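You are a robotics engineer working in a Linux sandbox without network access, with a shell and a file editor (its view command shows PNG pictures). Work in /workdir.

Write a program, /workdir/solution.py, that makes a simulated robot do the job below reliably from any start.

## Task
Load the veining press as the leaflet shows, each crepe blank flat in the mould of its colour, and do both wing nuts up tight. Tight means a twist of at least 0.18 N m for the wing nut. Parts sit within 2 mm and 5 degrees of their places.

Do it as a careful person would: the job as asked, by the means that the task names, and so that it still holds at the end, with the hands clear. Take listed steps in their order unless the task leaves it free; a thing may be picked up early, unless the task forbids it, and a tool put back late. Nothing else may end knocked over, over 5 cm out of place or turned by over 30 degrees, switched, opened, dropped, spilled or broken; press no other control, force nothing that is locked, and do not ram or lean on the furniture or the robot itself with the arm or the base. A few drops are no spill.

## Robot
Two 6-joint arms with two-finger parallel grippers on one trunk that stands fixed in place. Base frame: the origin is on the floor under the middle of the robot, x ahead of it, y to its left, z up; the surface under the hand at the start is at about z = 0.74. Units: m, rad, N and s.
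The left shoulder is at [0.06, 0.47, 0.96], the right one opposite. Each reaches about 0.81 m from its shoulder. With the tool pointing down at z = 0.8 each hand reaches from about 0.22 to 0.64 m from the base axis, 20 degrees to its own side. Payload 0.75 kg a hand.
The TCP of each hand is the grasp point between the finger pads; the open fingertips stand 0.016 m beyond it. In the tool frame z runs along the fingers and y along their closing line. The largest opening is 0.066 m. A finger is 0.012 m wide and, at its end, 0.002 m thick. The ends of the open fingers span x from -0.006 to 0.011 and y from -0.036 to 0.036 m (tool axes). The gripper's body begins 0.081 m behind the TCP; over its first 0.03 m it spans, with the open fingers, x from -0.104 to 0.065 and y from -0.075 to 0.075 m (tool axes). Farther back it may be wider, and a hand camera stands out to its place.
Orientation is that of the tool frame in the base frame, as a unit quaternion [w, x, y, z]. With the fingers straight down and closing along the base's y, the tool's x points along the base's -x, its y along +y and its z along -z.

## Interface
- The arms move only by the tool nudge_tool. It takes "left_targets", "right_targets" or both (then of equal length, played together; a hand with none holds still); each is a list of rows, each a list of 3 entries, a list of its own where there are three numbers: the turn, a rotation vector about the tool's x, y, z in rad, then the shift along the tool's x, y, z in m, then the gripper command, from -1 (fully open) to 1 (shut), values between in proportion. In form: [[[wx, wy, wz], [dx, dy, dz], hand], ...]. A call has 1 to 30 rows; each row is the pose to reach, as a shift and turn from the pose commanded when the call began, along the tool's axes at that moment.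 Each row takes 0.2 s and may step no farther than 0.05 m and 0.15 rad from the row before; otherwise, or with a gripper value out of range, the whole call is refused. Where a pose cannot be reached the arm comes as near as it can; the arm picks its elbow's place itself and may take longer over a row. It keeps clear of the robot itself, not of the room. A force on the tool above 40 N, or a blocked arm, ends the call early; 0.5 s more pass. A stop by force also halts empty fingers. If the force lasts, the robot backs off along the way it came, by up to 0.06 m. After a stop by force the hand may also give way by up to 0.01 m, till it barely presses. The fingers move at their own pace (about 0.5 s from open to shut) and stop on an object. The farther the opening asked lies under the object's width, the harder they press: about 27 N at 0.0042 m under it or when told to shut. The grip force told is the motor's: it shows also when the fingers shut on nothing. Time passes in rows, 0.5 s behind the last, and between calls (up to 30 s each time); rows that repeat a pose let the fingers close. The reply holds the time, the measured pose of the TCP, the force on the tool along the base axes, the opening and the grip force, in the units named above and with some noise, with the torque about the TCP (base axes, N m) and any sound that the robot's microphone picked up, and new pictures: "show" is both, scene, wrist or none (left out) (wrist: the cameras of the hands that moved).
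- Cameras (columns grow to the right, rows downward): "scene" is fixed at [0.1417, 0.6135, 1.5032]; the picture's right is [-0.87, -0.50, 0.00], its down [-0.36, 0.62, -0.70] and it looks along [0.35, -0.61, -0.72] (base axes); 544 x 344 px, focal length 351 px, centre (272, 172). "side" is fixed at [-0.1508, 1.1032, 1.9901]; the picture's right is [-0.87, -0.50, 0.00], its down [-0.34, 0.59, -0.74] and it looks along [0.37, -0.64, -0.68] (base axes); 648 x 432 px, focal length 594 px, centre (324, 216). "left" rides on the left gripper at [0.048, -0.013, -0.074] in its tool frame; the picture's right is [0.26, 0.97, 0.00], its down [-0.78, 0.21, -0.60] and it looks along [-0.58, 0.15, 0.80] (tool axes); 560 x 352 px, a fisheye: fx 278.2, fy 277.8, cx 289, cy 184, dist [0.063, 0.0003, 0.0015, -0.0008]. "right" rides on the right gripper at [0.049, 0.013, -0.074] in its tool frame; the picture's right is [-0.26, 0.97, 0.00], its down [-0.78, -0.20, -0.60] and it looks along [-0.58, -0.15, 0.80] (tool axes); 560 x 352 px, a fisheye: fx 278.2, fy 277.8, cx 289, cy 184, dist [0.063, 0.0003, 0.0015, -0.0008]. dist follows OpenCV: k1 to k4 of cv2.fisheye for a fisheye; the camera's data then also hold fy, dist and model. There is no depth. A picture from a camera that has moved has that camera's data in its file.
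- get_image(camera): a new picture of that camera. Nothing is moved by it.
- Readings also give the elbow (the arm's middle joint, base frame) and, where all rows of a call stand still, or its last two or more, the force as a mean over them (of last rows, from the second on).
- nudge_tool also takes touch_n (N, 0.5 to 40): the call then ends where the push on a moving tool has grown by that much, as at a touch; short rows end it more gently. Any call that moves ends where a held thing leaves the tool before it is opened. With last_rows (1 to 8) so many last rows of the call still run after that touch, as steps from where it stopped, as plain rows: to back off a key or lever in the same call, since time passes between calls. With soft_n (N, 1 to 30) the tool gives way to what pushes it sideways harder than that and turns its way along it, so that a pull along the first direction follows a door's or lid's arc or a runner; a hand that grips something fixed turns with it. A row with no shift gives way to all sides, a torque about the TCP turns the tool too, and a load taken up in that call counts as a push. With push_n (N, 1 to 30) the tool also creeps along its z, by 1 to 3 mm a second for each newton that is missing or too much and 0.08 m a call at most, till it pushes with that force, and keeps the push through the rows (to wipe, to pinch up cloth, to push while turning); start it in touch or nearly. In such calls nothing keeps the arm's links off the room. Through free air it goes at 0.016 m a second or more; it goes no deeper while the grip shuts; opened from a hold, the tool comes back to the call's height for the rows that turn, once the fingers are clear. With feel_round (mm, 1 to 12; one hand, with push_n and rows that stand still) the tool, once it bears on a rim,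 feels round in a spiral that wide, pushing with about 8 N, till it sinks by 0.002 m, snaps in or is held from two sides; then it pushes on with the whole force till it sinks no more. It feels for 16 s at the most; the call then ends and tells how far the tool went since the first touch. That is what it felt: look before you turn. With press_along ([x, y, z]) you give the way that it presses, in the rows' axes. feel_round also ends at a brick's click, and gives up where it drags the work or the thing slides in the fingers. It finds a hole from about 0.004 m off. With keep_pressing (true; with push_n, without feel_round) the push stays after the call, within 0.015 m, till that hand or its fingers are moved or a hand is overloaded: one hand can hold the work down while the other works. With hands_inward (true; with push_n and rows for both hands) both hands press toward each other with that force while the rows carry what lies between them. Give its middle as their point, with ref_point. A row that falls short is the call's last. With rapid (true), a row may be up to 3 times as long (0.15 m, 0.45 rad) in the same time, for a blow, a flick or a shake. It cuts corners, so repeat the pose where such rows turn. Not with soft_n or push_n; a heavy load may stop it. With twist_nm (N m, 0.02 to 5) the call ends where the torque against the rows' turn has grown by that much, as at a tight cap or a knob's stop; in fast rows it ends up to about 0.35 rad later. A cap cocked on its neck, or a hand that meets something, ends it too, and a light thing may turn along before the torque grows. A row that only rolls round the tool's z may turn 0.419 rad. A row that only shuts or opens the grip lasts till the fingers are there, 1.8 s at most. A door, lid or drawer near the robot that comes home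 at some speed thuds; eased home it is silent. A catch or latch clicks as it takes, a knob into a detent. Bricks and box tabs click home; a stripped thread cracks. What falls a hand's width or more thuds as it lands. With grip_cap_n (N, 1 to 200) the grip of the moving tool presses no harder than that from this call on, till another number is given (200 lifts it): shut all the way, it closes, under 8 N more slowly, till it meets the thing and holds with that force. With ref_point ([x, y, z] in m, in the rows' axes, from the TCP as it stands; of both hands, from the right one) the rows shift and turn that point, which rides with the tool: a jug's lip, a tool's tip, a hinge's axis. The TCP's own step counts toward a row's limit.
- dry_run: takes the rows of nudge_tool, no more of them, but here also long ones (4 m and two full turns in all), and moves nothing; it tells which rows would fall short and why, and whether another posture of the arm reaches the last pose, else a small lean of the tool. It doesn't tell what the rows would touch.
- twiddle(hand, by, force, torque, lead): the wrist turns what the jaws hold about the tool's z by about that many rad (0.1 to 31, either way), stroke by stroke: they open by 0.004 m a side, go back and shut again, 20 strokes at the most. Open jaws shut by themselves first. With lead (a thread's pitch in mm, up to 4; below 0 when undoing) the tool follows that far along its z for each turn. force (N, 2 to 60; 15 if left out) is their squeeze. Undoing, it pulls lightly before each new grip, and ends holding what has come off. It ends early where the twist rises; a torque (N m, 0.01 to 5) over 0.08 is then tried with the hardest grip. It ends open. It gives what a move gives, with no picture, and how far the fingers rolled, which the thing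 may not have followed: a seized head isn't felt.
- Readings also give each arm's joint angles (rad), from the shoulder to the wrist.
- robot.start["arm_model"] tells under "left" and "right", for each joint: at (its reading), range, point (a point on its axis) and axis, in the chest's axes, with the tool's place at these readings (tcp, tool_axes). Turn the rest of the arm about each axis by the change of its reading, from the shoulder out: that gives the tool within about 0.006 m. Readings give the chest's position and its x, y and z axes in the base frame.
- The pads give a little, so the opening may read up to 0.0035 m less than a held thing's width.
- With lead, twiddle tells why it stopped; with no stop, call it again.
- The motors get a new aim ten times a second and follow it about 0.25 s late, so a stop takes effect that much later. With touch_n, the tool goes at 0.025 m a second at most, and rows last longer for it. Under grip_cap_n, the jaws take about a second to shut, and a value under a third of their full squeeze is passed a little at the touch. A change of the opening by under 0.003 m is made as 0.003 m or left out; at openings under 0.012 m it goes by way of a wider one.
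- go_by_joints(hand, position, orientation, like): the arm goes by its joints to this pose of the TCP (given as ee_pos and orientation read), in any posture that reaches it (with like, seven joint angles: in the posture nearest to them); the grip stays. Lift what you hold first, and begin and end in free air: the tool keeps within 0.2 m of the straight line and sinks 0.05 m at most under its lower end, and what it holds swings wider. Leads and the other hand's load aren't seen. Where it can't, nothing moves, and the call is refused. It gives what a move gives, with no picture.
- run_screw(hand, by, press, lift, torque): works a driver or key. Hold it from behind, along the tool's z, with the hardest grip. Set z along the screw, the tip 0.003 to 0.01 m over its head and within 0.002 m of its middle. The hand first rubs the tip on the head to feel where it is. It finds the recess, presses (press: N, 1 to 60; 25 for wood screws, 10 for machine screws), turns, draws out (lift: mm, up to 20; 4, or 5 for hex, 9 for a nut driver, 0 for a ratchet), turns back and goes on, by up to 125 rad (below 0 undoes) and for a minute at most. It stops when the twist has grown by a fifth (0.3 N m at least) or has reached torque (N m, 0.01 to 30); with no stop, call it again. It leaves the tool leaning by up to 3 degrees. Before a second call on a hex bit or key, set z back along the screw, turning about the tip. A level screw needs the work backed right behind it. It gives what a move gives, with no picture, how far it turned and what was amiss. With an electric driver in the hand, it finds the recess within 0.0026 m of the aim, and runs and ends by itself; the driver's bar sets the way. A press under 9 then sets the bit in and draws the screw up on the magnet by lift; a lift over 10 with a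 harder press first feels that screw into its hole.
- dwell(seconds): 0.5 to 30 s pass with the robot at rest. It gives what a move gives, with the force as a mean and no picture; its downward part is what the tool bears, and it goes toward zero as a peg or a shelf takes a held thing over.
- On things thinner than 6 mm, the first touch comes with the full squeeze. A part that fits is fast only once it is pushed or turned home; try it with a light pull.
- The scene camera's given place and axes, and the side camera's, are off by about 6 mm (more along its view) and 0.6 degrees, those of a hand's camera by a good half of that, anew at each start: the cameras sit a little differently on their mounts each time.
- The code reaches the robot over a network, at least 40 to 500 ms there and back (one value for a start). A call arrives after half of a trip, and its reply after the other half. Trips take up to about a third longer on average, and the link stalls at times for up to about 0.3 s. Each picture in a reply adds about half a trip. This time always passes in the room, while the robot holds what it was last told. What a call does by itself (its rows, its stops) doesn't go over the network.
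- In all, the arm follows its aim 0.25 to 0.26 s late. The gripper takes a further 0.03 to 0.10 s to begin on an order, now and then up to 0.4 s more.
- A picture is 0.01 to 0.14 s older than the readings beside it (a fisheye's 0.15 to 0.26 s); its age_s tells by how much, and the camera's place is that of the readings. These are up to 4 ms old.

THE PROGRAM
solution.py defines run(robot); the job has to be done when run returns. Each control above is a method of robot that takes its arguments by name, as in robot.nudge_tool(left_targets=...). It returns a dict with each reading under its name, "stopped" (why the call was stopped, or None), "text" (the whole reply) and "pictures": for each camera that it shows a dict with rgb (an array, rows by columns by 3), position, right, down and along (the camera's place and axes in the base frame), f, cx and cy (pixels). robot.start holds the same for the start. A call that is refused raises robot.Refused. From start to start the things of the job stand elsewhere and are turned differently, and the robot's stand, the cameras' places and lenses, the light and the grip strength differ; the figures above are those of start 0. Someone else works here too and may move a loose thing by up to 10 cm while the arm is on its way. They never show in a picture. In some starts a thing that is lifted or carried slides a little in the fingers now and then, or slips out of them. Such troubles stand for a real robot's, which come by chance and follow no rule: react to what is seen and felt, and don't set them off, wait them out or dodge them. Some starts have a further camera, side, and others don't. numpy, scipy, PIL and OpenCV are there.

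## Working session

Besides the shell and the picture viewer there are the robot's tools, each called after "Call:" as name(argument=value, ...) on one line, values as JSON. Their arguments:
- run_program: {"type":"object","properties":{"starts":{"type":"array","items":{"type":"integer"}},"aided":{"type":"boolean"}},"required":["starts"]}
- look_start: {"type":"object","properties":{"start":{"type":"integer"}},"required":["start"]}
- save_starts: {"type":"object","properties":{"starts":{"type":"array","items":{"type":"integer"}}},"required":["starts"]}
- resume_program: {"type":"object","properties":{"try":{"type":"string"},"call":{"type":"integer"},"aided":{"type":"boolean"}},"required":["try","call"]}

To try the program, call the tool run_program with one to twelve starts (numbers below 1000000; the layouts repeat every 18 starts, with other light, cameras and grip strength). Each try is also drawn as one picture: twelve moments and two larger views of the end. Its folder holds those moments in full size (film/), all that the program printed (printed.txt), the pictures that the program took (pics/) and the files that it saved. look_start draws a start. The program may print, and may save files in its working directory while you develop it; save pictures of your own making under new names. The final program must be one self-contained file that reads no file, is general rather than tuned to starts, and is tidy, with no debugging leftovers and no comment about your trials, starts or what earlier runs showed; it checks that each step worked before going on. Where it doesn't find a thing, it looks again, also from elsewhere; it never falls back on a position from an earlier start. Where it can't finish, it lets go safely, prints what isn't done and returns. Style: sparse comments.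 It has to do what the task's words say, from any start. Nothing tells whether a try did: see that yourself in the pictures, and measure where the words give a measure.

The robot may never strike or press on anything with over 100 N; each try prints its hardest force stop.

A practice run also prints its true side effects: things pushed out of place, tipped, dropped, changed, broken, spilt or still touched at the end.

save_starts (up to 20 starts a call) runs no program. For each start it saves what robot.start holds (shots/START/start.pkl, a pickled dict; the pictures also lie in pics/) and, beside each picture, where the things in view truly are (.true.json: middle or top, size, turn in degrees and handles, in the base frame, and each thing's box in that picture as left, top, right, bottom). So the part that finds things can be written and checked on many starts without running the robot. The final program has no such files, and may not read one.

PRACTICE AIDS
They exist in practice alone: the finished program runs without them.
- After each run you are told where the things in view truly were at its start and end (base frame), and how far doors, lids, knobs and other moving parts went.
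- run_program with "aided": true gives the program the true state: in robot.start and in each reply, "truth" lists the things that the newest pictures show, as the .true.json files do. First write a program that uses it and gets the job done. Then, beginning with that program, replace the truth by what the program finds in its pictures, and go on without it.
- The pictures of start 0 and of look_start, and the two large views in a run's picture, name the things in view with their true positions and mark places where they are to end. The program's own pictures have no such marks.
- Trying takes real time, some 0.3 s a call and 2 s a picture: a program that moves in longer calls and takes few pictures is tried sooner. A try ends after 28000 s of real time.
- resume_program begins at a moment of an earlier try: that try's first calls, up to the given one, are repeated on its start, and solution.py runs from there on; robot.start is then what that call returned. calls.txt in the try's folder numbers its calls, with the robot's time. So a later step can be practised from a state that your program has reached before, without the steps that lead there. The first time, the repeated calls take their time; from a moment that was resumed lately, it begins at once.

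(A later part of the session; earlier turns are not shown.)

```bash
cd /workdir && ls && wc -l src/* && cat build.sh && cat src/p8*
```

```text
__pycache__
build.sh
dev
pics
runs
shots
solution.py
src
start0
tmp
   177 src/p1_base.py
   200 src/p2_arm.py
   435 src/p3_vision.py
   239 src/p4_nut.py
   302 src/p5_bench.py
   376 src/p6_handling.py
   220 src/p7_nuts.py
   284 src/p8_job.py
  2233 total
#!/bin/sh
cd /workdir; cat src/p[1-8]*.py "$@" > solution.py; python3 -m py_compile solution.py
# ---------------------------------------------------------------- the job

DROP_DRIFT = 0.0009  # a blank lands this much ahead of where the hand camera sees it


def plate_seats():
    options = itertools.product((0, np.pi), np.arange(-0.3, 0.31, 0.1), np.arange(-0.36, 0.37, 0.03),
                                (0, 0.015, -0.015), (-1, 0, 0.7))
    return cheapest_first((abs(pitch + 0.05) + 4 * abs(slope) + 12 * abs(shift) + depth,
                           grasp_seat(yaw, pitch, slope, (shift, 0, depth * 0.003)))
                          for yaw, pitch, slope, shift, depth in options)


def blank_seats():
    def seat(yaw, skew, pitch, slope, depth):
        ahead = 0.005 * np.sin(pitch) + 0.008 * abs(skew) * np.sign(pitch)
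        return grasp_seat(yaw + skew, pitch, slope, ahead * heading(yaw + skew) + (depth - 0.015 * abs(slope)) * Z)

    options = itertools.product((0, np.pi), np.arange(-0.5, 0.51, 0.125), np.arange(-0.7, 0.71, 0.07),
                                (0, 0.2, -0.2, 0.35, -0.35), (-0.0035, -0.002, 0.0006))
    return cheapest_first((abs(pitch) + 3 * abs(skew) + 4 * abs(slope) + 100 * depth, seat(yaw, skew, pitch, slope, depth))
                          for yaw, skew, pitch, slope, depth in options)


def washer_seats():
    return cheapest_first(
        (abs(pitch) + 0.1 * abs(yaw) + depth / 2, grasp_seat(yaw, pitch, 0, (0, 0, depth * 0.0025)))
        for yaw in np.arange(-3, 3.1, 0.25) for pitch in np.arange(-0.7, 0.71, 0.1) for depth in (-1, 0.4))


def lies_at(shape, pose, place, beside, above, angle):
    off = inverse(place) @ like(pose, place, shape)
    return np.hypot(*off[:2, 3]) < beside and abs(off[2, 3]) < above and np.linalg.norm(rotvec(off)) < angle


class Job(Fastening):
    """The steps of the job."""

    troubled = False

    def survey_right(self):
        """Calibrates the right arm on the blank board and the press."""
        for arm in self.arms:
            arm.resync()
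        self.peer(self.right, frame((0.36, -0.28, 1.0), pointing(0)))
        board, = self.calibrate(self.right, [BOARD], BOARD_SIDE)
        self.board = like(board, flat(0, 0, 0, -np.pi / 2), BOARD)
        self.press, = self.calibrate(self.right, [PRESS], MIDDLE, 7)

    def survey_left(self):
        """Calibrates the left arm on the moulds."""
        self.peer(self.left, frame((0.36, 0.28, 1.0), pointing(0)))
        self.loose.update(zip(MOULDS, self.calibrate(self.left, MOULDS, RACK_SIDE)))

    def join_arms(self):
        """Finds the waists' offsets, which only show as a disagreement about the press, and notes the parts."""
        self.locate_top(self.right)
        before, (seen,) = self.press, self.calibrate(self.left, [PRESS], self.press[:3, 3], 7)
        self.locate_top(self.right)
        if apart(before, self.press)[0] > 0.008:
            raise Trouble("the press has been moved")
        slopes = [arm.sign * np.r_[np.cross(Z, seen[:3, 3] - arm.shoulder)[:2], 0.5] for arm in self.arms]
        miss = np.r_[(self.press - seen)[:2, 3], 0.5 * wrap(yaw_of(self.press) - yaw_of(seen), np.pi)]
        left, right = map(Arm.swivel, self.arms, np.linalg.lstsq(np.transpose(slopes), miss, rcond=None)[0])
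        self.press, self.board = right @ self.press, right @ self.board
        self.board_home = self.board
        petal, leaf, cover = (left @ self.loose[mould] for mould in MOULDS)
        self.loose.update(zip(MOULDS, (petal, leaf, cover)))
        self.loose[PRESSURE_PLATE] = blend(petal, like(leaf, petal, LEAF_MOULD), 0.5)
        self.rack = flat(*(petal + cover)[:2, 3] / 2, TABLE, yaw_of(leaf))
        for shape, spot in zip([LEAF_BLANK, PETAL_BLANK, *WASHERS], STANDS):
            self.loose[shape] = self.board @ frame(spot)

    def note_nuts(self):
        """They are in the way of the next steps. One that isn't seen now is looked for again later."""
        for nut in NUTS:
            with contextlib.suppress(NotFound):
                self.locate(self.right, nut)

    def bring_press(self):
        self.draw_near(0.008)
        for arm in (self.left, self.right):
            self.press, = self.calibrate(arm, [PRESS], self.press[:3, 3], 7)

    def bring_board(self):
        for _ in range(3):
            self.locate_board()
            toward = (self.right.shoulder - apply(self.board, STANDS[0])) * [1, 1, 0]
            if np.linalg.norm(toward) < 0.61:
                return
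            self.drag_board(unit(toward) * (np.linalg.norm(toward) - 0.585))

    def return_board(self):
        if self.board_home is None:
            return
        self.locate_board()
        for _ in range(2):
            if apart(self.board, self.board_home)[0] > 0.025:
                self.drag_board(self.board_home[:3, 3] - self.board[:3, 3])

    def fetch(self, arm, shape, seats, widest, force, places):
        """Picks up a thing that an arm has measured, with the other arm if need be.

        Returns the arm, and the one of some places in the press's frame that it can bring the thing to.
        """
        for _ in range(8):
            self.draw_near()
            pose, goals = self.laid_flat(self.loose[shape]), [self.press @ place for place in places]
            choices = ((taker, opening, self.choose_seat(taker, shape, pose, seats, opening, aims))
                       for aims in (goals, []) for taker in (arm, self.other(arm))
                       for opening in (widest, shape.width + 0.007))
            taker, opening, seat = next((choice for choice in choices if choice[2] is not None), (None,) * 3)
            if taker is arm:
                break
            arm = taker or self.loosen(arm, shape)
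            self.locate(arm, shape)
        else:
            raise Trouble(f"the {shape.name} can't be taken as it lies")
        self.pick(arm, shape, pose, seat, opening, force)
        goal = self.placing(arm, shape, arm.held[1], goals)
        if goal is None:
            raise Trouble(f"the {shape.name} can't be brought to its place as it is held")
        return arm, inverse(self.press) @ goal

    def slip_on(self, arm, shape, seats, opening, places):
        """Puts a plate or a washer over the studs and sees that it lies on the stack."""
        def seated():
            return lies_at(shape, self.locate(arm, shape), self.press @ places[0], 0.008, 0.0025, 0.15)

        if not seated():
            arm, place = self.fetch(arm, shape, seats, opening, 200, places)
            self.thread(arm, place, 0.008 if shape.period else 0.007)
            arm.line(self.release_pose(shape, arm.held[1], self.press @ place, TABLE + self.stack), 0.006)
            self.loose[shape] = self.press @ place
            self.release(arm, opening)
            if not seated():
                raise Trouble(f"the {shape.name} does not lie on the stack")
        del self.loose[shape]

    def stack_plate(self, shape):
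        self.slip_on(self.left, shape, plate_seats(), WIDEST, [flat(0, 0, self.stack, yaw) for yaw in (0, np.pi)])
        self.stack, self.top = self.stack + PLATE, shape

    def put_washer(self, stud):
        places = [flat(*STUDS[stud, :2], self.stack, yaw) for yaw in np.arange(0, 6.2, 0.3)]
        self.slip_on(self.right, WASHERS[stud], washer_seats(), 0.04, places)
        self.washered.append(stud)

    def in_mould(self, arm, shape):
        """A blank's place and its pose there, if any, from the same pictures, and half the mould's play on the studs.

        The place lies between the middle of the mould and that of the press.
        """
        rough = self.press @ frame((0, 0, self.stack - PLATE))
        views = self.views_of(arm, np.vstack([apply(rough, self.top.rims[::5, :3]), self.studs()[1]]), (0.17, 0.25), 3)
        mould, press = pose_in(self.top, views, rough), self.press_in(views)
        if mould is None:
            self.locate_top(arm)
            raise Trouble(f"the {self.top.name} is not where it was")
        play = 0 * Z if press is None else np.clip((press - mould)[:3, 3] * [0.5, 0.5, 0], -0.0006, 0.0006)
        place = like(shifted(flat(*mould[:3, 3], yaw_of(mould)), play + (PLATE - POCKET) * Z), self.loose[shape], shape)
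        return place, pose_in(shape, views, place), play

    def drop_blank(self, arm, shape):
        places = [flat(0, 0, self.stack - POCKET, yaw) for yaw in (0, np.pi)]
        arm, place = self.fetch(arm, shape, blank_seats(), 0.042, 5, places)
        self.locate_top(arm)
        goal = self.press @ place
        goal = shifted(goal, DROP_DRIFT * (goal @ inverse(arm.held[1]))[:3, 0] * [1, 1, 0])
        self.travel(arm, shifted(goal, 0.025 * Z) @ inverse(arm.held[1]))
        for height in (0.006, 0.0):
            self.snap(arm)
            low = shifted(self.release_pose(shape, arm.held[1], goal, TABLE + self.stack), height * Z)
            arm.line(low)
            arm.settle(low, 0.0005 + height / 5, [arm.held[1][:3, 3]], 8, 0.4)
        self.loose[shape] = goal
        self.release(arm, 0.042)

    def slide_blank(self, arm, shape, pose, place):
        """Moves a blank under two fingertips, one on each side of its wire, and watches it go."""
        def watch(rough):
            seen = pose_near(shape, self.snap(arm), rough)
            if seen is None:
                raise Trouble(f"the {shape.name} is not under the fingers")
            return flat(*seen[:2, 3], rough[2, 3], yaw_of(seen))

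        now, place = (flat(*each[:2, 3], place[2, 3], yaw_of(each)) for each in (pose, place))
        touches = [now @ inverse(grasp_seat(yaw, 0, 0, shape.height * Z)) for yaw in (0, np.pi)]
        touch = min(touches, key=lambda touch: abs(arm.joints(touch)[5]))
        arm.grip(SLIDING_GAP)
        self.travel(arm, shifted(touch, 0.07 * Z))
        arm.line(shifted(touch, 0.005 * Z))
        now, motion = watch(now), place @ inverse(now)
        goal = motion @ now
        for _ in range(4):
            arm.settle(shifted(touch, 0.004 * Z), 0.001, tries=3)
            arm.line(shifted(touch, -0.002 * Z), 0.003)
            arm.push(7)
            for _ in range(5):
                now = watch(now)
                if lies_at(shape, now, goal, 0.0003, 1, 0.03):
                    break
                arm.settle(goal @ inverse(now) @ arm.pose, 0.00025, tries=2)
            arm.push(0)
            arm.line(shifted(arm.pose, 0.005 * Z), 0.003)
            now = watch(now)
            if lies_at(shape, now, goal, 0.00045, 1, 0.04):
                break
        arm.line(self.raised(arm, arm.target, OVER_STUDS))
        arm.grip(WIDEST)

    def lay_blank(self, shape):
        arm, pocket = self.right, self.press @ frame((0, 0, self.stack - POCKET))
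        if not lies_at(shape, self.locate(arm, shape), pocket, 0.02, 0.006, 0.5):
            self.drop_blank(arm, shape)
        for attempt in range(6):
            place, pose, play = self.in_mould(arm, shape)
            if pose is None or not lies_at(shape, pose, place, 0.02, 0.006, 0.5):
                break
            beside = 0.0011 + 0.0001 * attempt
            if all(lies_at(shape, pose, shifted(place, off), beside, 0.002, 0.05) for off in (play, -play)):
                del self.loose[shape]
                return
            self.slide_blank(arm, shape, pose, place)
        raise Trouble(f"the {shape.name} does not lie flat in the middle of its mould")

    def put_nut(self, stud):
        if stud in self.bare:
            self.start_nut(self.right, stud)
        self.do_up(self.right, stud)

    def check_nut(self, stud):
        self.do_up(self.right, stud, True)

    def persist(self, step, *things):
        """Does a step, and again with empty hands whenever it goes wrong. Returns whether it is done."""
        for _ in range(12):
            try:
                if self.troubled:
                    self.clear_hands()
                step(*things)
                self.troubled = False
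                return True
            except Exception as trouble:
                print(f"Trouble: {trouble}")
                self.troubled = True
        return False

    def clear_hands(self):
        for arm in self.arms:
            if arm not in self.parked:
                self.recover(arm)

    def withdraw(self):
        self.clear_hands()
        for arm in self.arms:
            self.park(arm)


def run(robot):
    job = Job(robot)
    steps = [("survey of the blank board", job.survey_right),
             ("survey of the moulds", job.survey_left),
             ("survey of the press", job.join_arms),
             ("survey of the wing nuts", job.note_nuts),
             ("press within reach", job.bring_press),
             ("blanks within reach", job.bring_board),
             ("leaf mould", job.stack_plate, LEAF_MOULD),
             ("leaf blank", job.lay_blank, LEAF_BLANK),
             ("petal mould", job.stack_plate, PETAL_MOULD),
             ("petal blank", job.lay_blank, PETAL_BLANK),
             ("cover mould", job.stack_plate, COVER_MOULD),
             ("pressure plate", job.stack_plate, PRESSURE_PLATE),
             ("first washer", job.put_washer, 0),
             ("second washer", job.put_washer, 1),
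             ("first wing nut", job.put_nut, 0),
             ("second wing nut", job.put_nut, 1),
             ("check of the first wing nut", job.check_nut, 0)]
    while steps and job.persist(*steps[0][1:]):
        steps.pop(0)
    for step in (("blank board back in its place", job.return_board), ("hands clear", job.withdraw)):
        if not job.persist(step[1]):
            steps.append(step)
    print("Not done: " + ", ".join(step[0] for step in steps) if steps else "Done.")
```

```bash
cd /workdir && cat src/p6*
```

```text
# ---------------------------------------------------------------- handling

WORK_SPOT = (0.31, -0.025)
SPARE_SPOTS = [(x, y) for y in (0.36, 0.29, 0.43, 0.22) for x in (0.3, 0.34, 0.27)]
OVER_STUDS = TABLE + STUD_HEIGHT + 0.03
BOARD_SWAY, SLIDING_GAP = 0.146, 0.012


def grasp_seat(yaw, pitch, slope, tip):
    """A thing's pose in the tool frame when the point between the fingertips is at tip, in the thing's frame."""
    axes = pointing(yaw, pitch, slope)
    return inverse(frame(np.asarray(tip) - FINGERTIP * axes[:, 2], axes))


def backed(pose, distance):
    return shifted(pose, -distance * pose[:3, 2])


def fingertips(opening):
    return np.array([(x, y * (opening / 2 + 0.001), FINGERTIP) for x in (-0.006, 0.006) for y in (1, -1)])


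def on(shape, pose, other):
    """Whether something lies over a shape's top."""
    x, y, z = apply(inverse(pose), other[:3, 3])
    return abs(x) < shape.length / 2 and abs(y) < shape.width / 2 and z > shape.height - 0.004


class Handling(Bench):
    """Finding the press and moving things."""

    board_home = None

    def locate_top(self, arm):
        """Places the press by its uppermost part."""
        top, height = (self.top, self.stack - PLATE) if self.top else (PRESS, 0)
        rough = shifted(self.press, height * Z)
        found = self.measure(arm, top, rough, LEVEL)
        if found is None:
            found = self.find(arm, top, rough, LEVEL)
        self.press = like(shifted(found, -height * Z), self.press, PRESS)

    def studs(self):
        """The studs that the next parts go over, and some points on them."""
        washers = len(self.washered) == 2
        studs = Studs(self.stack, STUDS[[k for k in self.bare if washers or k not in self.washered]], washers)
        return studs, apply(self.press, studs.edges(np.ones(3))[::4, :3])

    def press_in(self, views):
        """The pose of the press by its studs; None if they aren't about where they were."""
        studs, _ = self.studs()
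        spread = LEVEL if len(studs.feet) == 2 else LEVEL * [1, 1, 1, 1, 1, 1e-4]
        shifts = [(0, 0), *circle(0.007, count=6), *circle(0.015, count=12)]
        fits = [fit(studs, self.press @ frame((x, y, 0)), views, spread, (10, 6, 4, 2, 1.5)) for x, y in shifts]
        pose, matched, seen = max(fits, key=lambda result: result[1] * (result[2] > 0.6))
        return pose if matched > 0.6 and seen > 0.6 else None

    def locate_press(self, arm):
        """Measures the studs from near by, after a search if they aren't where they were."""
        for attempt in range(4):
            if attempt:
                self.locate_top(arm)
            pose = self.press_in(self.views_of(arm, self.studs()[1], (0.12, 0.2)))
            if pose is not None:
                self.press = pose
                return
        raise Trouble("the studs were not found")

    def strain(self, press):
        """How far a place of the press is from being in easy reach of both arms."""
        studs = np.linalg.norm((apply(press, STUDS) - self.right.shoulder)[:, :2], axis=1).max()
        return max(studs - 0.55, np.linalg.norm((press[:3, 3] - self.left.shoulder)[:2]) - 0.56)

    def plan_drag(self, leaner):
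        """The arm, its grip on a stud and the press's way to a place near the robot, with the most room."""
        blocks, plans = self.blocks(PRESS), []
        hand, outline = hand_points(0.03), PRESS.hull * [1, 1, 0] + 0.015 * Z
        scatter = (0.015, 0.02) if leaner is None else (0.04, 0.06)
        for _ in range(2500):
            arm, stud = (self.left, self.right)[self.random.integers(2)], STUDS[self.random.choice(self.bare)]
            skew, pitch, swing, dx, dy = self.random.uniform(-1, 1, 5) * [0.5, 1.0, 0.8, *scatter]
            middle = apply(self.press, stud + max(STUD_HEIGHT - 0.025, self.stack + 0.022) * Z)
            grasp = frame(middle, pointing(bearing(arm, middle) + skew, abs(pitch)))
            end = flat(WORK_SPOT[0] + dx, WORK_SPOT[1] + dy, TABLE, yaw_of(self.press) + swing)
            way = [blend(self.press, end, part) for part in np.linspace(0, 1, 9)]
            grasps = [pose @ inverse(self.press) @ grasp for pose in way]
            if (all(arm.reaches(pose, 0.03) for pose in [shifted(grasps[k], 0.04 * Z) for k in (0, -1)] + grasps)
                    and all(clearance(apply(pose, hand), blocks) > 0.01 for pose in grasps)):
                room = np.minimum([clearance(apply(pose, outline), blocks) for pose in way], 0.02)
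                cost = 0.5 * abs(pitch) + 0.3 * abs(swing) + 0.3 * abs(skew) + 40 * self.strain(end)
                if leaner is not None:
                    cost -= 100 * min(self.gap(leaner, PRESS, end), 0.035)
                plans.append((cost - 100 * (room.mean() + room.min()), (arm, inverse(self.press) @ grasp, end)))
        if not plans:
            raise Trouble("the press can't be reached")
        return cheapest_first(plans)[0]

    def drag(self, arm, way, opening):
        """Pinches a post at the first of some poses and takes it through the others. Returns the motion made."""
        arm.grip(opening)
        self.travel(arm, self.raised(arm, way[0], way[0][2, 3] + 0.045))
        arm.line(way[0])
        arm.settle(way[0], 0.002)
        arm.grip(0)
        start = arm.pose
        if arm.opening > 0.003:
            arm.run_through([arm.joints(pose) for pose in way], 0.008)
            arm.settle(way[-1], 0.004, tries=2)
        motion = arm.pose @ inverse(start)
        arm.grip(opening)
        arm.line(self.raised(arm, arm.pose, arm.pose[2, 3] + 0.045))
        arm.grip(WIDEST)
        return motion

    def drag_press(self, leaner=None):
        """Slides the press by a stud, and away from a thing that lies against it if there is one."""
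        arm, grasp, end = self.plan_drag(leaner)
        planned = self.press
        self.locate_press(arm)
        if apart(planned, self.press)[0] < 0.012:
            way = [blend(self.press, end, part) @ grasp for part in np.linspace(0, 1, 30)]
            moved = self.drag(arm, way, 0.04) @ self.press
            self.press = flat(*moved[:2, 3], TABLE, yaw_of(moved))
            self.locate_top(arm)

    def draw_near(self, allowed=0.025):
        """Slides the press till both arms reach it with ease."""
        for _ in range(4):
            if self.strain(self.press) < allowed or not self.bare:
                return
            self.drag_press()
        if self.strain(self.press) > 0.03:
            raise Trouble("the press would not come near")

    def locate_board(self):
        """Measures the blank board; what lies on it is taken to have gone along."""
        before, pose = self.board, self.measure(self.right, BOARD, self.board, LEVEL)
        if pose is None:
            pose = self.find(self.right, BOARD, before, LEVEL)
        self.carry_along(like(pose, before, BOARD))

    def carry_along(self, board):
        for shape, pose in self.loose.items():
            if on(BOARD, self.board, pose):
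                self.loose[shape] = board @ inverse(self.board) @ pose
        self.board = board

    def drag_board(self, shift):
        """Slides the blank board by an empty peg, rather by the one that leaves it turned as it was at first."""
        arm, hand, options = self.right, hand_points(0.024), []
        for peg, yaw, pitch in itertools.product(PEGS, np.arange(-1.5, 1.6, 0.25), (0, 0.2, 0.4, 0.6)):
            swing = np.cross(self.board[:3, :3] @ peg, shift)[2] / BOARD_SWAY ** 2
            askew = abs(yaw_of(inverse(self.board_home) @ self.board) + swing)
            grasp = backed(frame(apply(self.board, peg), pointing(yaw, pitch)), FINGERTIP - 0.003 * pitch)
            room = clearance(apply(grasp, hand) + 0.01 * Z, self.blocks(BOARD))
            if room > 0.002 and all(arm.reaches(pose, 0.03) for pose in (grasp, shifted(grasp, shift))):
                options.append((6 * askew + pitch + 0.1 * abs(yaw) - 100 * min(room, 0.012), grasp))
        if not options:
            raise Trouble("no peg of the blank board is free")
        grasp = cheapest_first(options)[0]
        moved = self.drag(arm, [shifted(grasp, part * shift) for part in np.linspace(0, 1, 15)], 0.024)
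        self.carry_along(shifted(self.board, (apply(moved, grasp[:3, 3]) - grasp[:3, 3]) * [1, 1, 0]))
        self.locate_board()

    def gap(self, shape, support, pose):
        """How far a loose thing is from the blank board or the press's base at some pose."""
        return distances(apply(self.loose[shape], shape.hull), [block_of(support, pose)]).min()

    def free(self, shape):
        """Slides the blank board or the press away from a thing on the table beside it. Returns whether it did."""
        if apply(self.loose[shape], shape.hull)[:, 2].min() > TABLE + 0.008:
            return False
        from_board, from_press = self.gap(shape, BOARD, self.board), self.gap(shape, PRESS, self.press)
        if from_press < min(from_board, 0.025) and self.bare:
            self.drag_press(shape)
        elif from_board < 0.035:
            self.locate_board()
            middle = apply(inverse(self.board) @ self.loose[shape], shape.middle)
            side = np.argmax(abs(middle[:2]) - [BOARD.length / 2, BOARD.width / 2])
            self.drag_board(-0.03 * np.sign(middle[side]) * self.board[:3, side])
        else:
            return False
        return True

    def laid_flat(self, pose):
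        """A measured pose made level, if it about lies on one of the surfaces under it."""
        for floor in self.floors(pose[:3, 3]):
            if abs(pose[2, 3] - floor) < 0.002 and tilt_of(pose) < 0.09:
                return flat(*pose[:2, 3], floor, yaw_of(pose))
        return pose

    def feasible(self, arm, grasp, opening, blocks):
        if not all(arm.reaches(pose, 0.03) for pose in (grasp, backed(grasp, 0.035), shifted(grasp, 0.02 * Z))):
            return False
        points = hand_points(opening)
        return (clearance(apply(grasp, points) + 0.003 * Z, blocks) > 0.0005
                and clearance(apply(grasp, points[points[:, 2] < -0.04]), blocks) > 0.008)

    def choose_seat(self, arm, shape, pose, seats, opening, goals=()):
        """The first of some grips that the arm can take, and with which it reaches one of the goals, if any."""
        hand, blocks = hand_points(opening), self.blocks(shape)
        for seat in seats:
            grasp = pose @ inverse(seat)
            if (all(arm.reaches(p, 0.03) for p in (grasp, backed(grasp, 0.035), shifted(grasp, 0.012 * Z)))
                    and clearance(apply(grasp, hand), blocks) > 0.0005
                    and (not goals or self.placing(arm, shape, seat, goals) is not None)):
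                return seat
        return None

    def release_pose(self, shape, seat, goal, floor):
        """The tool's pose that leaves a held thing at its goal, or as near over it as the fingertips can go."""
        grasp = goal @ inverse(seat)
        lowest = apply(grasp, fingertips(shape.width + 0.006))[:, 2].min()
        return shifted(grasp, max(floor + 0.0015 - lowest, 0) * Z)

    def placing(self, arm, shape, seat, goals):
        """The goal for a held thing that is the easiest to reach, from over the studs down."""
        hand, blocks, options = hand_points(shape.width + 0.006), self.blocks(), []
        for goal in goals:
            low = self.release_pose(shape, seat, goal, TABLE + self.stack)
            high = shifted(goal @ inverse(seat), (TABLE + STUD_HEIGHT + 0.012 - goal[2, 3]) * Z)
            if arm.reaches(low, 0.03) and arm.reaches(high, 0.03) and clearance(apply(low, hand), blocks) > 0:
                options.append((abs(arm.joints(low)[5]), goal))
        return cheapest_first(options)[0] if options else None

    def pick(self, arm, shape, pose, seat, opening, force, width=None):
        """Takes a thing from a measured pose and lifts it."""
        self.take_turn(arm)
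        arm.grip(opening)
        self.travel(arm, backed(pose @ inverse(seat), 0.035))
        view = self.snap(arm)
        now = nut_near(view, pose) if shape in NUTS else pose_near(shape, view, pose)
        if now is None:
            raise Trouble(f"the {shape.name} is no longer where it was")
        grasp = now @ inverse(seat)
        arm.line(backed(grasp, 0.008))
        arm.settle(backed(grasp, 0.008), 0.0015)
        arm.line(grasp)
        arm.settle(grasp, 0.0012, tries=4, height=1)
        if clearance(apply(grasp, fingertips(opening)), self.blocks(shape)) < 0.001:
            arm.line(shifted(arm.pose, -0.0025 * Z), 0.003)
            force = min(force, 8) if shape.height < 0.005 else force
        arm.grip(0, force)
        arm.pinched = width or np.ptp(apply(seat, shape.hull)[:, 1])
        if arm.opening < arm.pinched - 0.004:
            self.release(arm, opening)
            raise Trouble(f"the fingers missed the {shape.name}")
        del self.loose[shape]
        arm.held = shape, inverse(arm.pose) @ now
        arm.line(self.raised(arm, arm.pose, max(arm.pose[2, 3] + 0.03, OVER_STUDS * on(PRESS, self.press, now))))
        self.snap(arm, width is None)

    def plan_shove(self, shape):
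        """An arm, its first touch and a shift that bring a thing into the open and nearer to that arm."""
        pose, hand, blocks, plans = self.loose[shape], hand_points(SLIDING_GAP), self.blocks(shape), []
        hull, spot = apply(pose, shape.hull)[::len(shape.hull) // 60 + 1], apply(pose, shape.height * Z)
        walls = [(into, size) for into, size in blocks if size[2] - into[2, 3] > hull[:, 2].min() + 0.004]
        hull[:, 2] = TABLE
        for _ in range(3000):
            arm, (skew, pitch, way, length) = self.arms[self.random.integers(2)], self.random.uniform(-1, 1, 4)
            axes = pointing(bearing(arm, spot) + 2 * skew, 0.9 * pitch)
            touch = backed(frame(spot + 0.006 * abs(axes[2, 0]) * Z, axes), FINGERTIP)
            shifts = np.linspace(0, 0.06 + 0.035 * length, 7)[:, None] * heading(np.pi * way)
            ends = (0.03 * Z, -0.006 * Z, shifts[-1], shifts[-1] + 0.03 * Z)
            if not all(arm.reaches(shifted(touch, shift), 0.03) for shift in ends):
                continue
            room = [distances(hull + shift, walls).min() for shift in shifts]
            hand_room = min(clearance(apply(touch, hand) + shift + 0.003 * Z, blocks) for shift in shifts)
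            jam = max(min(room[0], 0.003) - min(room), 0) + max(0.002 - hand_room, 0)
            far = max(abs(np.linalg.norm((spot + shifts[-1] - arm.shoulder)[:2]) - 0.42) - 0.1, 0)
            if jam < 0.003:
                cost = 10 * jam + 0.6 * far - min(room[-1], 0.035) + 0.02 * abs(pitch) + 0.001 * length
                plans.append((cost, (arm, touch, shifts[-1])))
        return cheapest_first(plans)[0] if plans else None

    def loosen(self, arm, shape):
        """Makes room round a flat thing that one arm has measured and neither can grip. Returns the arm to go on."""
        plan = self.plan_shove(shape)
        if (plan is None or tilt_of(self.loose[shape]) > 0.4) and self.free(shape):
            return arm
        if plan is None:
            raise Trouble(f"the {shape.name} can't be reached as it lies")
        return self.shove(arm, shape, *plan)

    def shove(self, seer, shape, arm, touch, shift):
        """Slides a flat thing under the fingertips. Returns the arm that slid it."""
        if arm is not seer:
            moved = -self.loose[shape][:3, 3] + self.locate(arm, shape)[:3, 3]
            if np.linalg.norm(moved) > 0.02:
                return arm
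            touch = shifted(touch, moved)
        self.take_turn(arm)
        arm.grip(SLIDING_GAP)
        self.travel(arm, shifted(touch, 0.03 * Z))
        arm.line(shifted(touch, 0.004 * Z))
        arm.settle(shifted(touch, 0.004 * Z), 0.0015, tries=3)
        arm.line(shifted(touch, -0.005 * Z), 0.003)
        arm.push(4)
        arm.line(shifted(arm.pose, shift), 0.005)
        arm.push(0)
        self.loose[shape] = shifted(self.loose[shape], 0.8 * (arm.pose - touch)[:3, 3] * [1, 1, 0])
        arm.line(shifted(arm.pose, 0.01 * Z), 0.004)
        arm.line(self.raised(arm, arm.target, OVER_STUDS))
        arm.grip(WIDEST)
        return arm

    def thread(self, arm, place, sink):
        """Gets a held thing's holes so far over the studs, by light tries. Place is its goal in the press's frame."""
        shape = arm.held[0]
        for attempt in range(9):
            if attempt % 3 == 0:
                self.locate_press(arm)
                top = shifted(self.press @ place, (STUD_HEIGHT - place[2, 3]) * Z)
                self.travel(arm, shifted(top, 0.012 * Z) @ inverse(arm.held[1]))
                self.snap(arm, True)
            self.hover(arm, shifted(top, min(0.0003 * (attempt // 2), 0.001) * heading(2.4 * attempt) + 0.002 * Z))
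            arm.line(shifted(arm.pose, (top[2, 3] - sink - (arm.pose @ arm.held[1])[2, 3]) * Z), 0.003)
            self.snap(arm, True)
            now = inverse(top) @ arm.pose @ arm.held[1]
            if apply(now, shape.holes)[:, 2].max() < -0.45 * sink and tilt_of(now) < 0.16:
                return
            arm.line(shifted(arm.pose, (sink + 0.008) * Z))
            self.snap(arm, True)
        raise Trouble(f"the {shape.name} would not go over the studs")

    def hover(self, arm, goal, within=0.0004):
        """Brings a held thing to rest at a pose in free air, as exactly as the arm can."""
        pose = goal @ inverse(arm.held[1])
        arm.line(shifted(pose, 0.002 * Z))
        return arm.settle(pose, within, apply(arm.held[1], arm.held[0].holes), 12, 0.3)

    def release(self, arm, width):
        arm.grip(width)
        arm.held = None
        arm.line(backed(arm.target, 0.02), 0.01)
        arm.line(self.raised(arm, arm.target, OVER_STUDS))
        arm.grip(WIDEST)

    def put_aside(self, arm):
        """Lays a held thing on a free part of the table, or a washer on the pressure plate, where both arms reach."""
        (shape, seat), opening = arm.held, min(arm.pinched + 0.012, WIDEST)
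        spots = [(x, y * arm.sign, TABLE) for x, y in SPARE_SPOTS]
        if shape in WASHERS:
            self.locate_top(arm)
            spots = [apply(self.press, (x, 0, self.stack)) for x in (0, 0.015, -0.015)]
        blocks, options = self.blocks(), []
        for spot, yaw in itertools.product(spots, np.arange(12) * np.pi / 6):
            goal = flat(*spot, yaw)
            low = self.release_pose(shape, seat, goal, spot[2])
            room = distances(apply(goal, shape.hull) + 0.012 * Z, blocks).min()
            if room > 0.01 and self.feasible(arm, low, opening, blocks):
                options.append((0.01 * abs(arm.joints(low)[5]) - min(room, 0.04), (goal, low)))
        if not options:
            raise Trouble(f"there is no room to put the {shape.name} down")
        goal, low = cheapest_first(options)[0]
        self.travel(arm, shifted(low, 0.04 * Z))
        arm.line(low, 0.006)
        self.loose[shape] = goal
        self.release(arm, opening)

    def recover(self, arm):
        """Gets a hand empty and clear of things after something went wrong."""
        if arm.pressing:
            arm.push(0)
        if arm.held is not None and (arm.width > 0 or arm.opening < 0.0008):
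            pose = arm.pose @ arm.held[1]
            self.loose[arm.held[0]], arm.held = flat(*pose[:2, 3], TABLE, yaw_of(pose)), None
        if arm.held is None and arm.width == 0:
            arm.grip(min(arm.opening + 0.014, WIDEST))
        arm.run_through(arm.between(arm.pose, self.raised(arm, arm.pose, OVER_STUDS + 0.02)))
        arm.resync()
        if arm.held is not None:
            self.put_aside(arm)
        arm.grip(WIDEST)
```

```bash
cd /workdir && cat src/p1* src/p2*
```

```text
"""Loads the veining press in the leaflet's order and does both wing nuts up tight."""
import contextlib
import functools
import itertools

import cv2
import numpy as np
from scipy.spatial.transform import Rotation

TABLE = 0.74
BOARD_TOP = TABLE + 0.018
X, Y, Z = np.eye(3)


class Trouble(Exception):
    """A step did not work."""


class NotFound(Trouble):
    """A thing was not seen anywhere."""


# ---------------------------------------------------------------- geometry

def turn(vector):
    vector = np.asarray(vector, float)
    angle = np.sqrt(vector @ vector)
    if angle < 1e-12:
        return np.eye(3)
    x, y, z = vector / angle
    k = np.array([[0, -z, y], [z, 0, -x], [-y, x, 0]])
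    return np.eye(3) + np.sin(angle) * k + (1 - np.cos(angle)) * k @ k


def rotvec(matrix):
    return Rotation.from_matrix(matrix[:3, :3]).as_rotvec()


def frame(position=(0, 0, 0), axes=np.eye(3)):
    pose = np.eye(4)
    pose[:3, :3], pose[:3, 3] = axes, position
    return pose


def flat(x, y, z, yaw):
    return frame((x, y, z), turn(yaw * Z))


def twist(vector):
    return frame(vector[:3], turn(vector[3:6]))


def inverse(pose):
    return frame(-pose[:3, 3] @ pose[:3, :3], pose[:3, :3].T)


def apply(pose, points):
    return np.asarray(points, float) @ pose[:3, :3].T + pose[:3, 3]


def shifted(pose, shift):
    return frame(pose[:3, 3] + shift, pose[:3, :3])


def turned(pose, vector, about):
    """The pose after a turn about a point, both given in the base frame."""
    r = turn(vector)
    return frame(about + r @ (pose[:3, 3] - about), r @ pose[:3, :3])


def nudged(pose, change, axes):
    """The pose after a shift along some axes and a turn about them."""
    return shifted(turned(pose, axes @ change[3:], pose[:3, 3]), axes @ change[:3])


def blend(start, end, part):
    axes = start[:3, :3] @ turn(part * rotvec(inverse(start) @ end))
    return frame(start[:3, 3] + part * (end[:3, 3] - start[:3, 3]), axes)


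def apart(a, b):
    """Distance and angle between two poses."""
    return np.linalg.norm(a[:3, 3] - b[:3, 3]), np.linalg.norm(rotvec(inverse(a) @ b))


def yaw_of(pose):
    return np.arctan2(pose[1, 0], pose[0, 0])


def tilt_of(pose):
    return np.arccos(np.clip(pose[2, 2], -1, 1))


def heading(angle):
    return np.array([np.cos(angle), np.sin(angle), 0])


def unit(vector):
    return vector / np.linalg.norm(vector, axis=-1, keepdims=True)


def cheapest_first(options):
    return [option for _, option in sorted(options, key=lambda option: option[0])]


def wrap(angle, period=2 * np.pi):
    return (angle + period / 2) % period - period / 2


def pointing(yaw, pitch=0.0, slope=0.0):
    """Axes of a tool that points down with its camera looking along yaw.

    Pitch swings the fingertips forward about the closing line, slope swings them to the left.
    """
    return turn(yaw * Z) @ turn(slope * X) @ turn(-pitch * Y) @ np.diag([-1.0, 1, -1])


# ---------------------------------------------------------------- arm model

UPPER_ARM, FOREARM, HAND, KINK = 0.30585, 0.3, 0.19974, 0.19595
FINGERTIP, WIDEST, STRETCH = 0.016, 0.066, 0.597
LOWEST = np.array([-2.9, -1.7, 0.46, -2.9, 0.12, -2.98])
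HIGHEST = np.array([2.9, 1.205, 2.9, 2.9, 2.13, 2.98])
SAG = np.array([0, 2.9, 2.2, 3.0, 3.0, 0]) * 1e-3
FRICTION = np.array([5.5, 1.5, 3.0, 4.5, 5.0, 6.0]) * 1e-3
FRICTION_PER_LOAD = np.array([0, 1.5, 1.2, 1.5, 1.5, 0]) * 1e-3
JOG_SCATTER = np.array([1.2, 1.5, 1.8, 1.2, 1.2, 1.2]) * 1e-3

# What is calibrated: joint zeros, the camera's seat, its lens, and the arm's mount.
JOINTS, CAMERA, LENS, MOUNT = slice(0, 6), slice(6, 12), slice(12, 15), slice(15, 21)
ERROR_SPREAD = np.r_[0.002, 0.02, 0.02, 0.04, 0.04, 0.06, [0.004] * 3, [0.007] * 3,
                     2.5, 2.5, 0.005, 1e-6, 1e-6, 0.003, 0.01, 0.01, 1e-6]


def chain(shoulder, q):
    """Points on the joints' axes, the axes, and the pose of the TCP."""
    waist = turn(q[0] * Z)
    elbow = shoulder + UPPER_ARM * (waist @ turn((q[1] + KINK) * Y))[:, 2]
    forearm = waist @ turn((q[1] + q[2]) * Y)
    wrist = elbow + FOREARM * forearm[:, 2]
    rolled = forearm @ turn(q[3] * Z)
    tool = rolled @ turn(q[4] * Y) @ turn(q[5] * Z)
    points = np.array([shoulder, shoulder, elbow, wrist, wrist, wrist])
    axes = np.array([Z, waist[:, 1], waist[:, 1], forearm[:, 2], rolled[:, 1], tool[:, 2]])
    return points, axes, frame(wrist + HAND * tool[:, 2], tool)


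def forward(shoulder, q):
    return chain(shoulder, q)[2]


def jacobian(shoulder, q, point):
    points, axes, _ = chain(shoulder, q)
    return np.vstack([np.cross(axes, point - points).T, axes.T])


def solve_joints(shoulder, pose):
    wrist = pose[:3, 3] - HAND * pose[:3, 2] - shoulder
    cosine = (wrist @ wrist - UPPER_ARM ** 2 - FOREARM ** 2) / (2 * UPPER_ARM * FOREARM)
    bend = np.arccos(np.clip(cosine, -1, 1))
    waist = np.arctan2(wrist[1], wrist[0])
    lift = (np.arctan2(np.hypot(wrist[0], wrist[1]), wrist[2]) - KINK
            - np.arctan2(FOREARM * np.sin(bend), UPPER_ARM + FOREARM * np.cos(bend)))
    m = (turn(waist * Z) @ turn((lift + bend + KINK) * Y)).T @ pose[:3, :3]
    return np.array([waist, lift, bend + KINK, np.arctan2(m[1, 2], m[0, 2]),
                     np.arccos(np.clip(m[2, 2], -1, 1)), np.arctan2(m[2, 1], -m[2, 0])])


def gravity_load(shoulder, q):
    points, axes, tool = chain(shoulder, q)
    hand = points[3] + 0.09 * tool[:3, 2] - 0.015 * tool[:3, 0]
    load = np.zeros(6)
    for centre, mass, joints in ((points[1:3].mean(0), 0.8, 2), (points[2:4].mean(0), 0.7, 3), (hand, 0.9, 6)):
        load[:joints] += (axes * np.cross(centre - points, -9.81 * mass * Z)).sum(1)[:joints]
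    return load


class Arm:
    """One arm, steered joint by joint so that sag, friction and joint offsets can be made up for."""

    def __init__(self, robot, side):
        self.robot, self.side = robot, side
        self.sign = 1 if side == "left" else -1
        self.shoulder = np.array([0.06, 0.47 * self.sign, 0.96])
        self.joint_signs = np.array([-1, 1, 1, -1, 1, -1]) if side == "left" else np.ones(6)
        self.errors = np.zeros(len(ERROR_SPREAD))
        self.groups = []
        self.table_tones = None
        self.trim = np.zeros(6)
        self.width, self.pressing = WIDEST, 0
        self.read(robot.start)
        self.goal, self.aim = self.q.copy(), self.q.copy()
        self.seat = inverse(self.pose) @ camera_of(robot.start["pictures"][side])
        self.view = None
        self.held, self.pinched = None, 0.0

    def read(self, reply):
        self.reply = reply
        w, x, y, z = reply[self.side + "_orientation"]
        told = frame(reply[self.side + "_ee_pos"], Rotation.from_quat([x, y, z, w]).as_matrix())
        q = np.delete(reply[self.side + "_joint angles"], 2) * self.joint_signs
        pose = forward(self.shoulder, q)
        weights = np.repeat([1 / 0.00006, 1 / 0.0006], 3)
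        miss = np.r_[told[:3, 3] - pose[:3, 3], rotvec(told @ inverse(pose))] * weights
        j = jacobian(self.shoulder, q, pose[:3, 3]) * weights[:, None]
        self.q = q + np.linalg.solve(j.T @ j + np.eye(6) / 0.0004 ** 2, j.T @ miss)
        self.opening = reply[self.side + "_opening"]

    def mount(self, errors):
        foot = np.r_[self.shoulder[:2], TABLE]
        return frame(foot) @ twist(errors[MOUNT]) @ frame(-foot)

    def swivel(self, angle):
        """Corrects the waist's zero. Returns the motion that this gives all that the arm has measured."""
        before = self.mount(self.errors)
        self.errors[MOUNT][3:] = rotvec(turn(angle * Z) @ before[:3, :3])
        motion = turned(np.eye(4), angle * Z, self.shoulder)
        for group in self.groups:
            group[0] = motion @ group[0]
        return motion

    def placed(self, q, errors=None):
        """Where the tool truly is at these readings."""
        errors = self.errors if errors is None else errors
        return self.mount(errors) @ forward(self.shoulder, q + errors[JOINTS])

    @property
    def pose(self):
        return self.placed(self.q)

    @property
    def target(self):
        return self.placed(self.goal)

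    def joints(self, pose):
        return solve_joints(self.shoulder, inverse(self.mount(self.errors)) @ pose) - self.errors[JOINTS]

    def reaches(self, pose, margin=0.0):
        q = self.joints(pose)
        return all(np.all((LOWEST + margin < v) & (v < HIGHEST - margin)) for v in (q, q + self.errors[JOINTS]))

    def resting(self, q):
        """The aim that holds the joints here with no load on their friction."""
        load = gravity_load(self.shoulder, q)
        if self.pressing:
            load += self.pressing * jacobian(self.shoulder, q, forward(self.shoulder, q)[:3, 3])[2]
        return q - SAG * load - self.trim

    def drag(self, q):
        return FRICTION + FRICTION_PER_LOAD * abs(gravity_load(self.shoulder, q))

    def send(self, aims, **options):
        """Plays joint aims as rows. Returns False if the robot ended a call early."""
        steps = []
        for aim in aims:
            last = steps[-1] if steps else self.aim
            distance, angle = apart(forward(self.shoulder, last), forward(self.shoulder, aim))
            count = int(max(distance / 0.044, angle / 0.135)) + 1
            steps += [last + (aim - last) * (k + 1) / count for k in range(count)]
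        for first in range(0, len(steps), 30):
            part = steps[first:first + 30]
            origin = inverse(forward(self.shoulder, self.aim))
            moves = [origin @ forward(self.shoulder, aim) for aim in part]
            if not self.call([(rotvec(m), m[:3, 3]) for m in moves], part[-1], **options):
                return False
        return True

    def call(self, moves, aim, **options):
        grip = float(np.clip(1 - 2 * self.width / WIDEST, -1, 1))
        rows = [[[float(v) for v in spin], [float(v) for v in shift], grip] for spin, shift in moves]
        self.read(self.robot.nudge_tool(**{self.side + "_targets": rows}, **options))
        self.aim = aim
        if self.reply["stopped"] or "out of reach" in self.reply["text"]:
            self.goal, self.aim = self.q.copy(), self.resting(self.q)
            return False
        return True

    def follow(self, path, ease=True, **options):
        """Runs through joint readings, each aim set ahead against the friction, and eases off at the end."""
        aims = []
        for q in path:
            aims.append(self.resting(q) + self.drag(q) * np.clip((q - self.goal) / 3e-4, -1, 1))
            self.goal = q
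        return self.send(aims + [self.resting(self.goal)] * ease, **options)

    def between(self, start, end):
        """Joint readings along a straight line."""
        distance, angle = apart(start, end)
        count = int(max(distance / 0.01, angle / 0.05)) + 1
        return [self.joints(blend(start, end, (k + 1) / count)) for k in range(count)]

    def run_through(self, path, step=0.04, **options):
        """Follows a path at so much a row, starting and ending gently."""
        path = np.array([self.goal] + list(path))
        poses = [forward(self.shoulder, q) for q in path]
        lengths = np.cumsum([0] + [max(d, a * 0.32) + 1e-7 for d, a in map(apart, poses, poses[1:])])
        for count in range(1, 400):
            rows = np.arange(1, count + 1)
            speeds = np.minimum(step, np.minimum(0.012 * rows, 0.003 * rows[::-1] ** 1.6))
            if speeds.sum() >= lengths[-1]:
                break
        marks = np.cumsum(speeds) * lengths[-1] / speeds.sum()
        return self.follow(np.array([np.interp(marks, lengths, joint) for joint in path.T]).T, **options)

    def line(self, pose, step=0.04, **options):
        if not self.reaches(pose, -0.02):
            raise Trouble(f"the {self.side} arm does not reach")
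        return self.run_through(self.between(self.target, pose), step, **options)

    def settle(self, pose, within=0.001, points=((0, 0, FINGERTIP),), tries=8, height=0.5):
        """Jogs the joints, the wrist's rather than the others, till some points of the tool are at their places."""
        gain, last, weights = np.array([1, 1.25, 1, 1, 1, 1]), np.zeros(6), np.array([1, 1, height])
        for left in range(tries, -1, -1):
            now = apply(self.pose, points)
            off, askew = (apply(pose, points) - now) * weights, rotvec(pose @ inverse(self.pose))
            if np.linalg.norm(off, axis=1).max() < within and np.linalg.norm(askew) < 0.02 or not left:
                break
            slopes = [jacobian(self.shoulder, self.q, point) for point in now]
            rows = np.vstack([j[:3] * weights[:, None] for j in slopes] + [0.03 * slopes[0][3:]])
            wanted, options = np.r_[off.ravel(), 0.03 * askew], []
            for chosen in itertools.product((0, 1), repeat=6):
                used = rows * chosen
                step = np.linalg.solve(used.T @ used + 1e-5 * np.eye(6), used.T @ wanted)
                options.append((np.sum((rows @ step - wanted) ** 2) + np.sum((used * JOG_SCATTER) ** 2), step))
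            step = cheapest_first(options)[0]
            way = np.sign(step)
            gain, last = gain + 0.15 * (way * last > 0) - 0.1 * (way * last < 0), way
            goal = self.q + step
            if not self.send([self.resting(goal) + gain * way * self.drag(goal), self.resting(goal)]):
                break
            self.trim += 0.1 * abs(way) * np.clip(self.q - goal, -0.005, 0.005)
        self.goal = self.q.copy()
        return np.linalg.norm(off, axis=1).max()

    def push(self, force):
        """Presses straight down on what the tool touches; with no force, stops pressing."""
        self.goal, self.pressing = self.q.copy(), force
        self.send([(self.aim + self.resting(self.q)) / 2, self.resting(self.q)])

    def roll(self, angle, step=0.3, **options):
        """Turns the last joint alone. Returns False if that was stopped."""
        count = int(abs(angle) / step) + 1
        self.goal = self.goal + angle * np.eye(6)[5]
        moves = [(angle * (k + 1) / count * Z, 0 * Z) for k in range(count)]
        return self.call(moves, self.aim + angle * np.eye(6)[5], **options)

    @property
    def torque(self):
        """What resists a clockwise turn of the downward tool."""
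        return self.reply[self.side + "_torque"][2]

    def grip(self, width, force=200):
        self.width, self.view = width, None
        return self.send([self.aim] * 2, grip_cap_n=force)

    def look(self):
        """A picture taken while the arm stood still."""
        for _ in range(4):
            before = self.pose
            self.send([self.aim], show="wrist")
            distance, angle = apart(before, self.pose)
            if distance < 0.0004 and angle < 0.0015:
                break
        self.view = View(self.reply["pictures"][self.side], self)
        return self.view

    def resync(self):
        """Makes the robot's commanded pose known again. Only for free air."""
        aim = self.resting(self.q)
        pose = forward(self.shoulder, aim)
        x, y, z, w = Rotation.from_matrix(pose[:3, :3]).as_quat()
        like = np.insert(aim * self.joint_signs, 2, 0)
        self.read(self.robot.go_by_joints(hand=self.side, position=pose[:3, 3].tolist(),
                                          orientation=[float(v) for v in (w, x, y, z)], like=like.tolist()))
        self.goal, self.aim = self.q.copy(), aim
```

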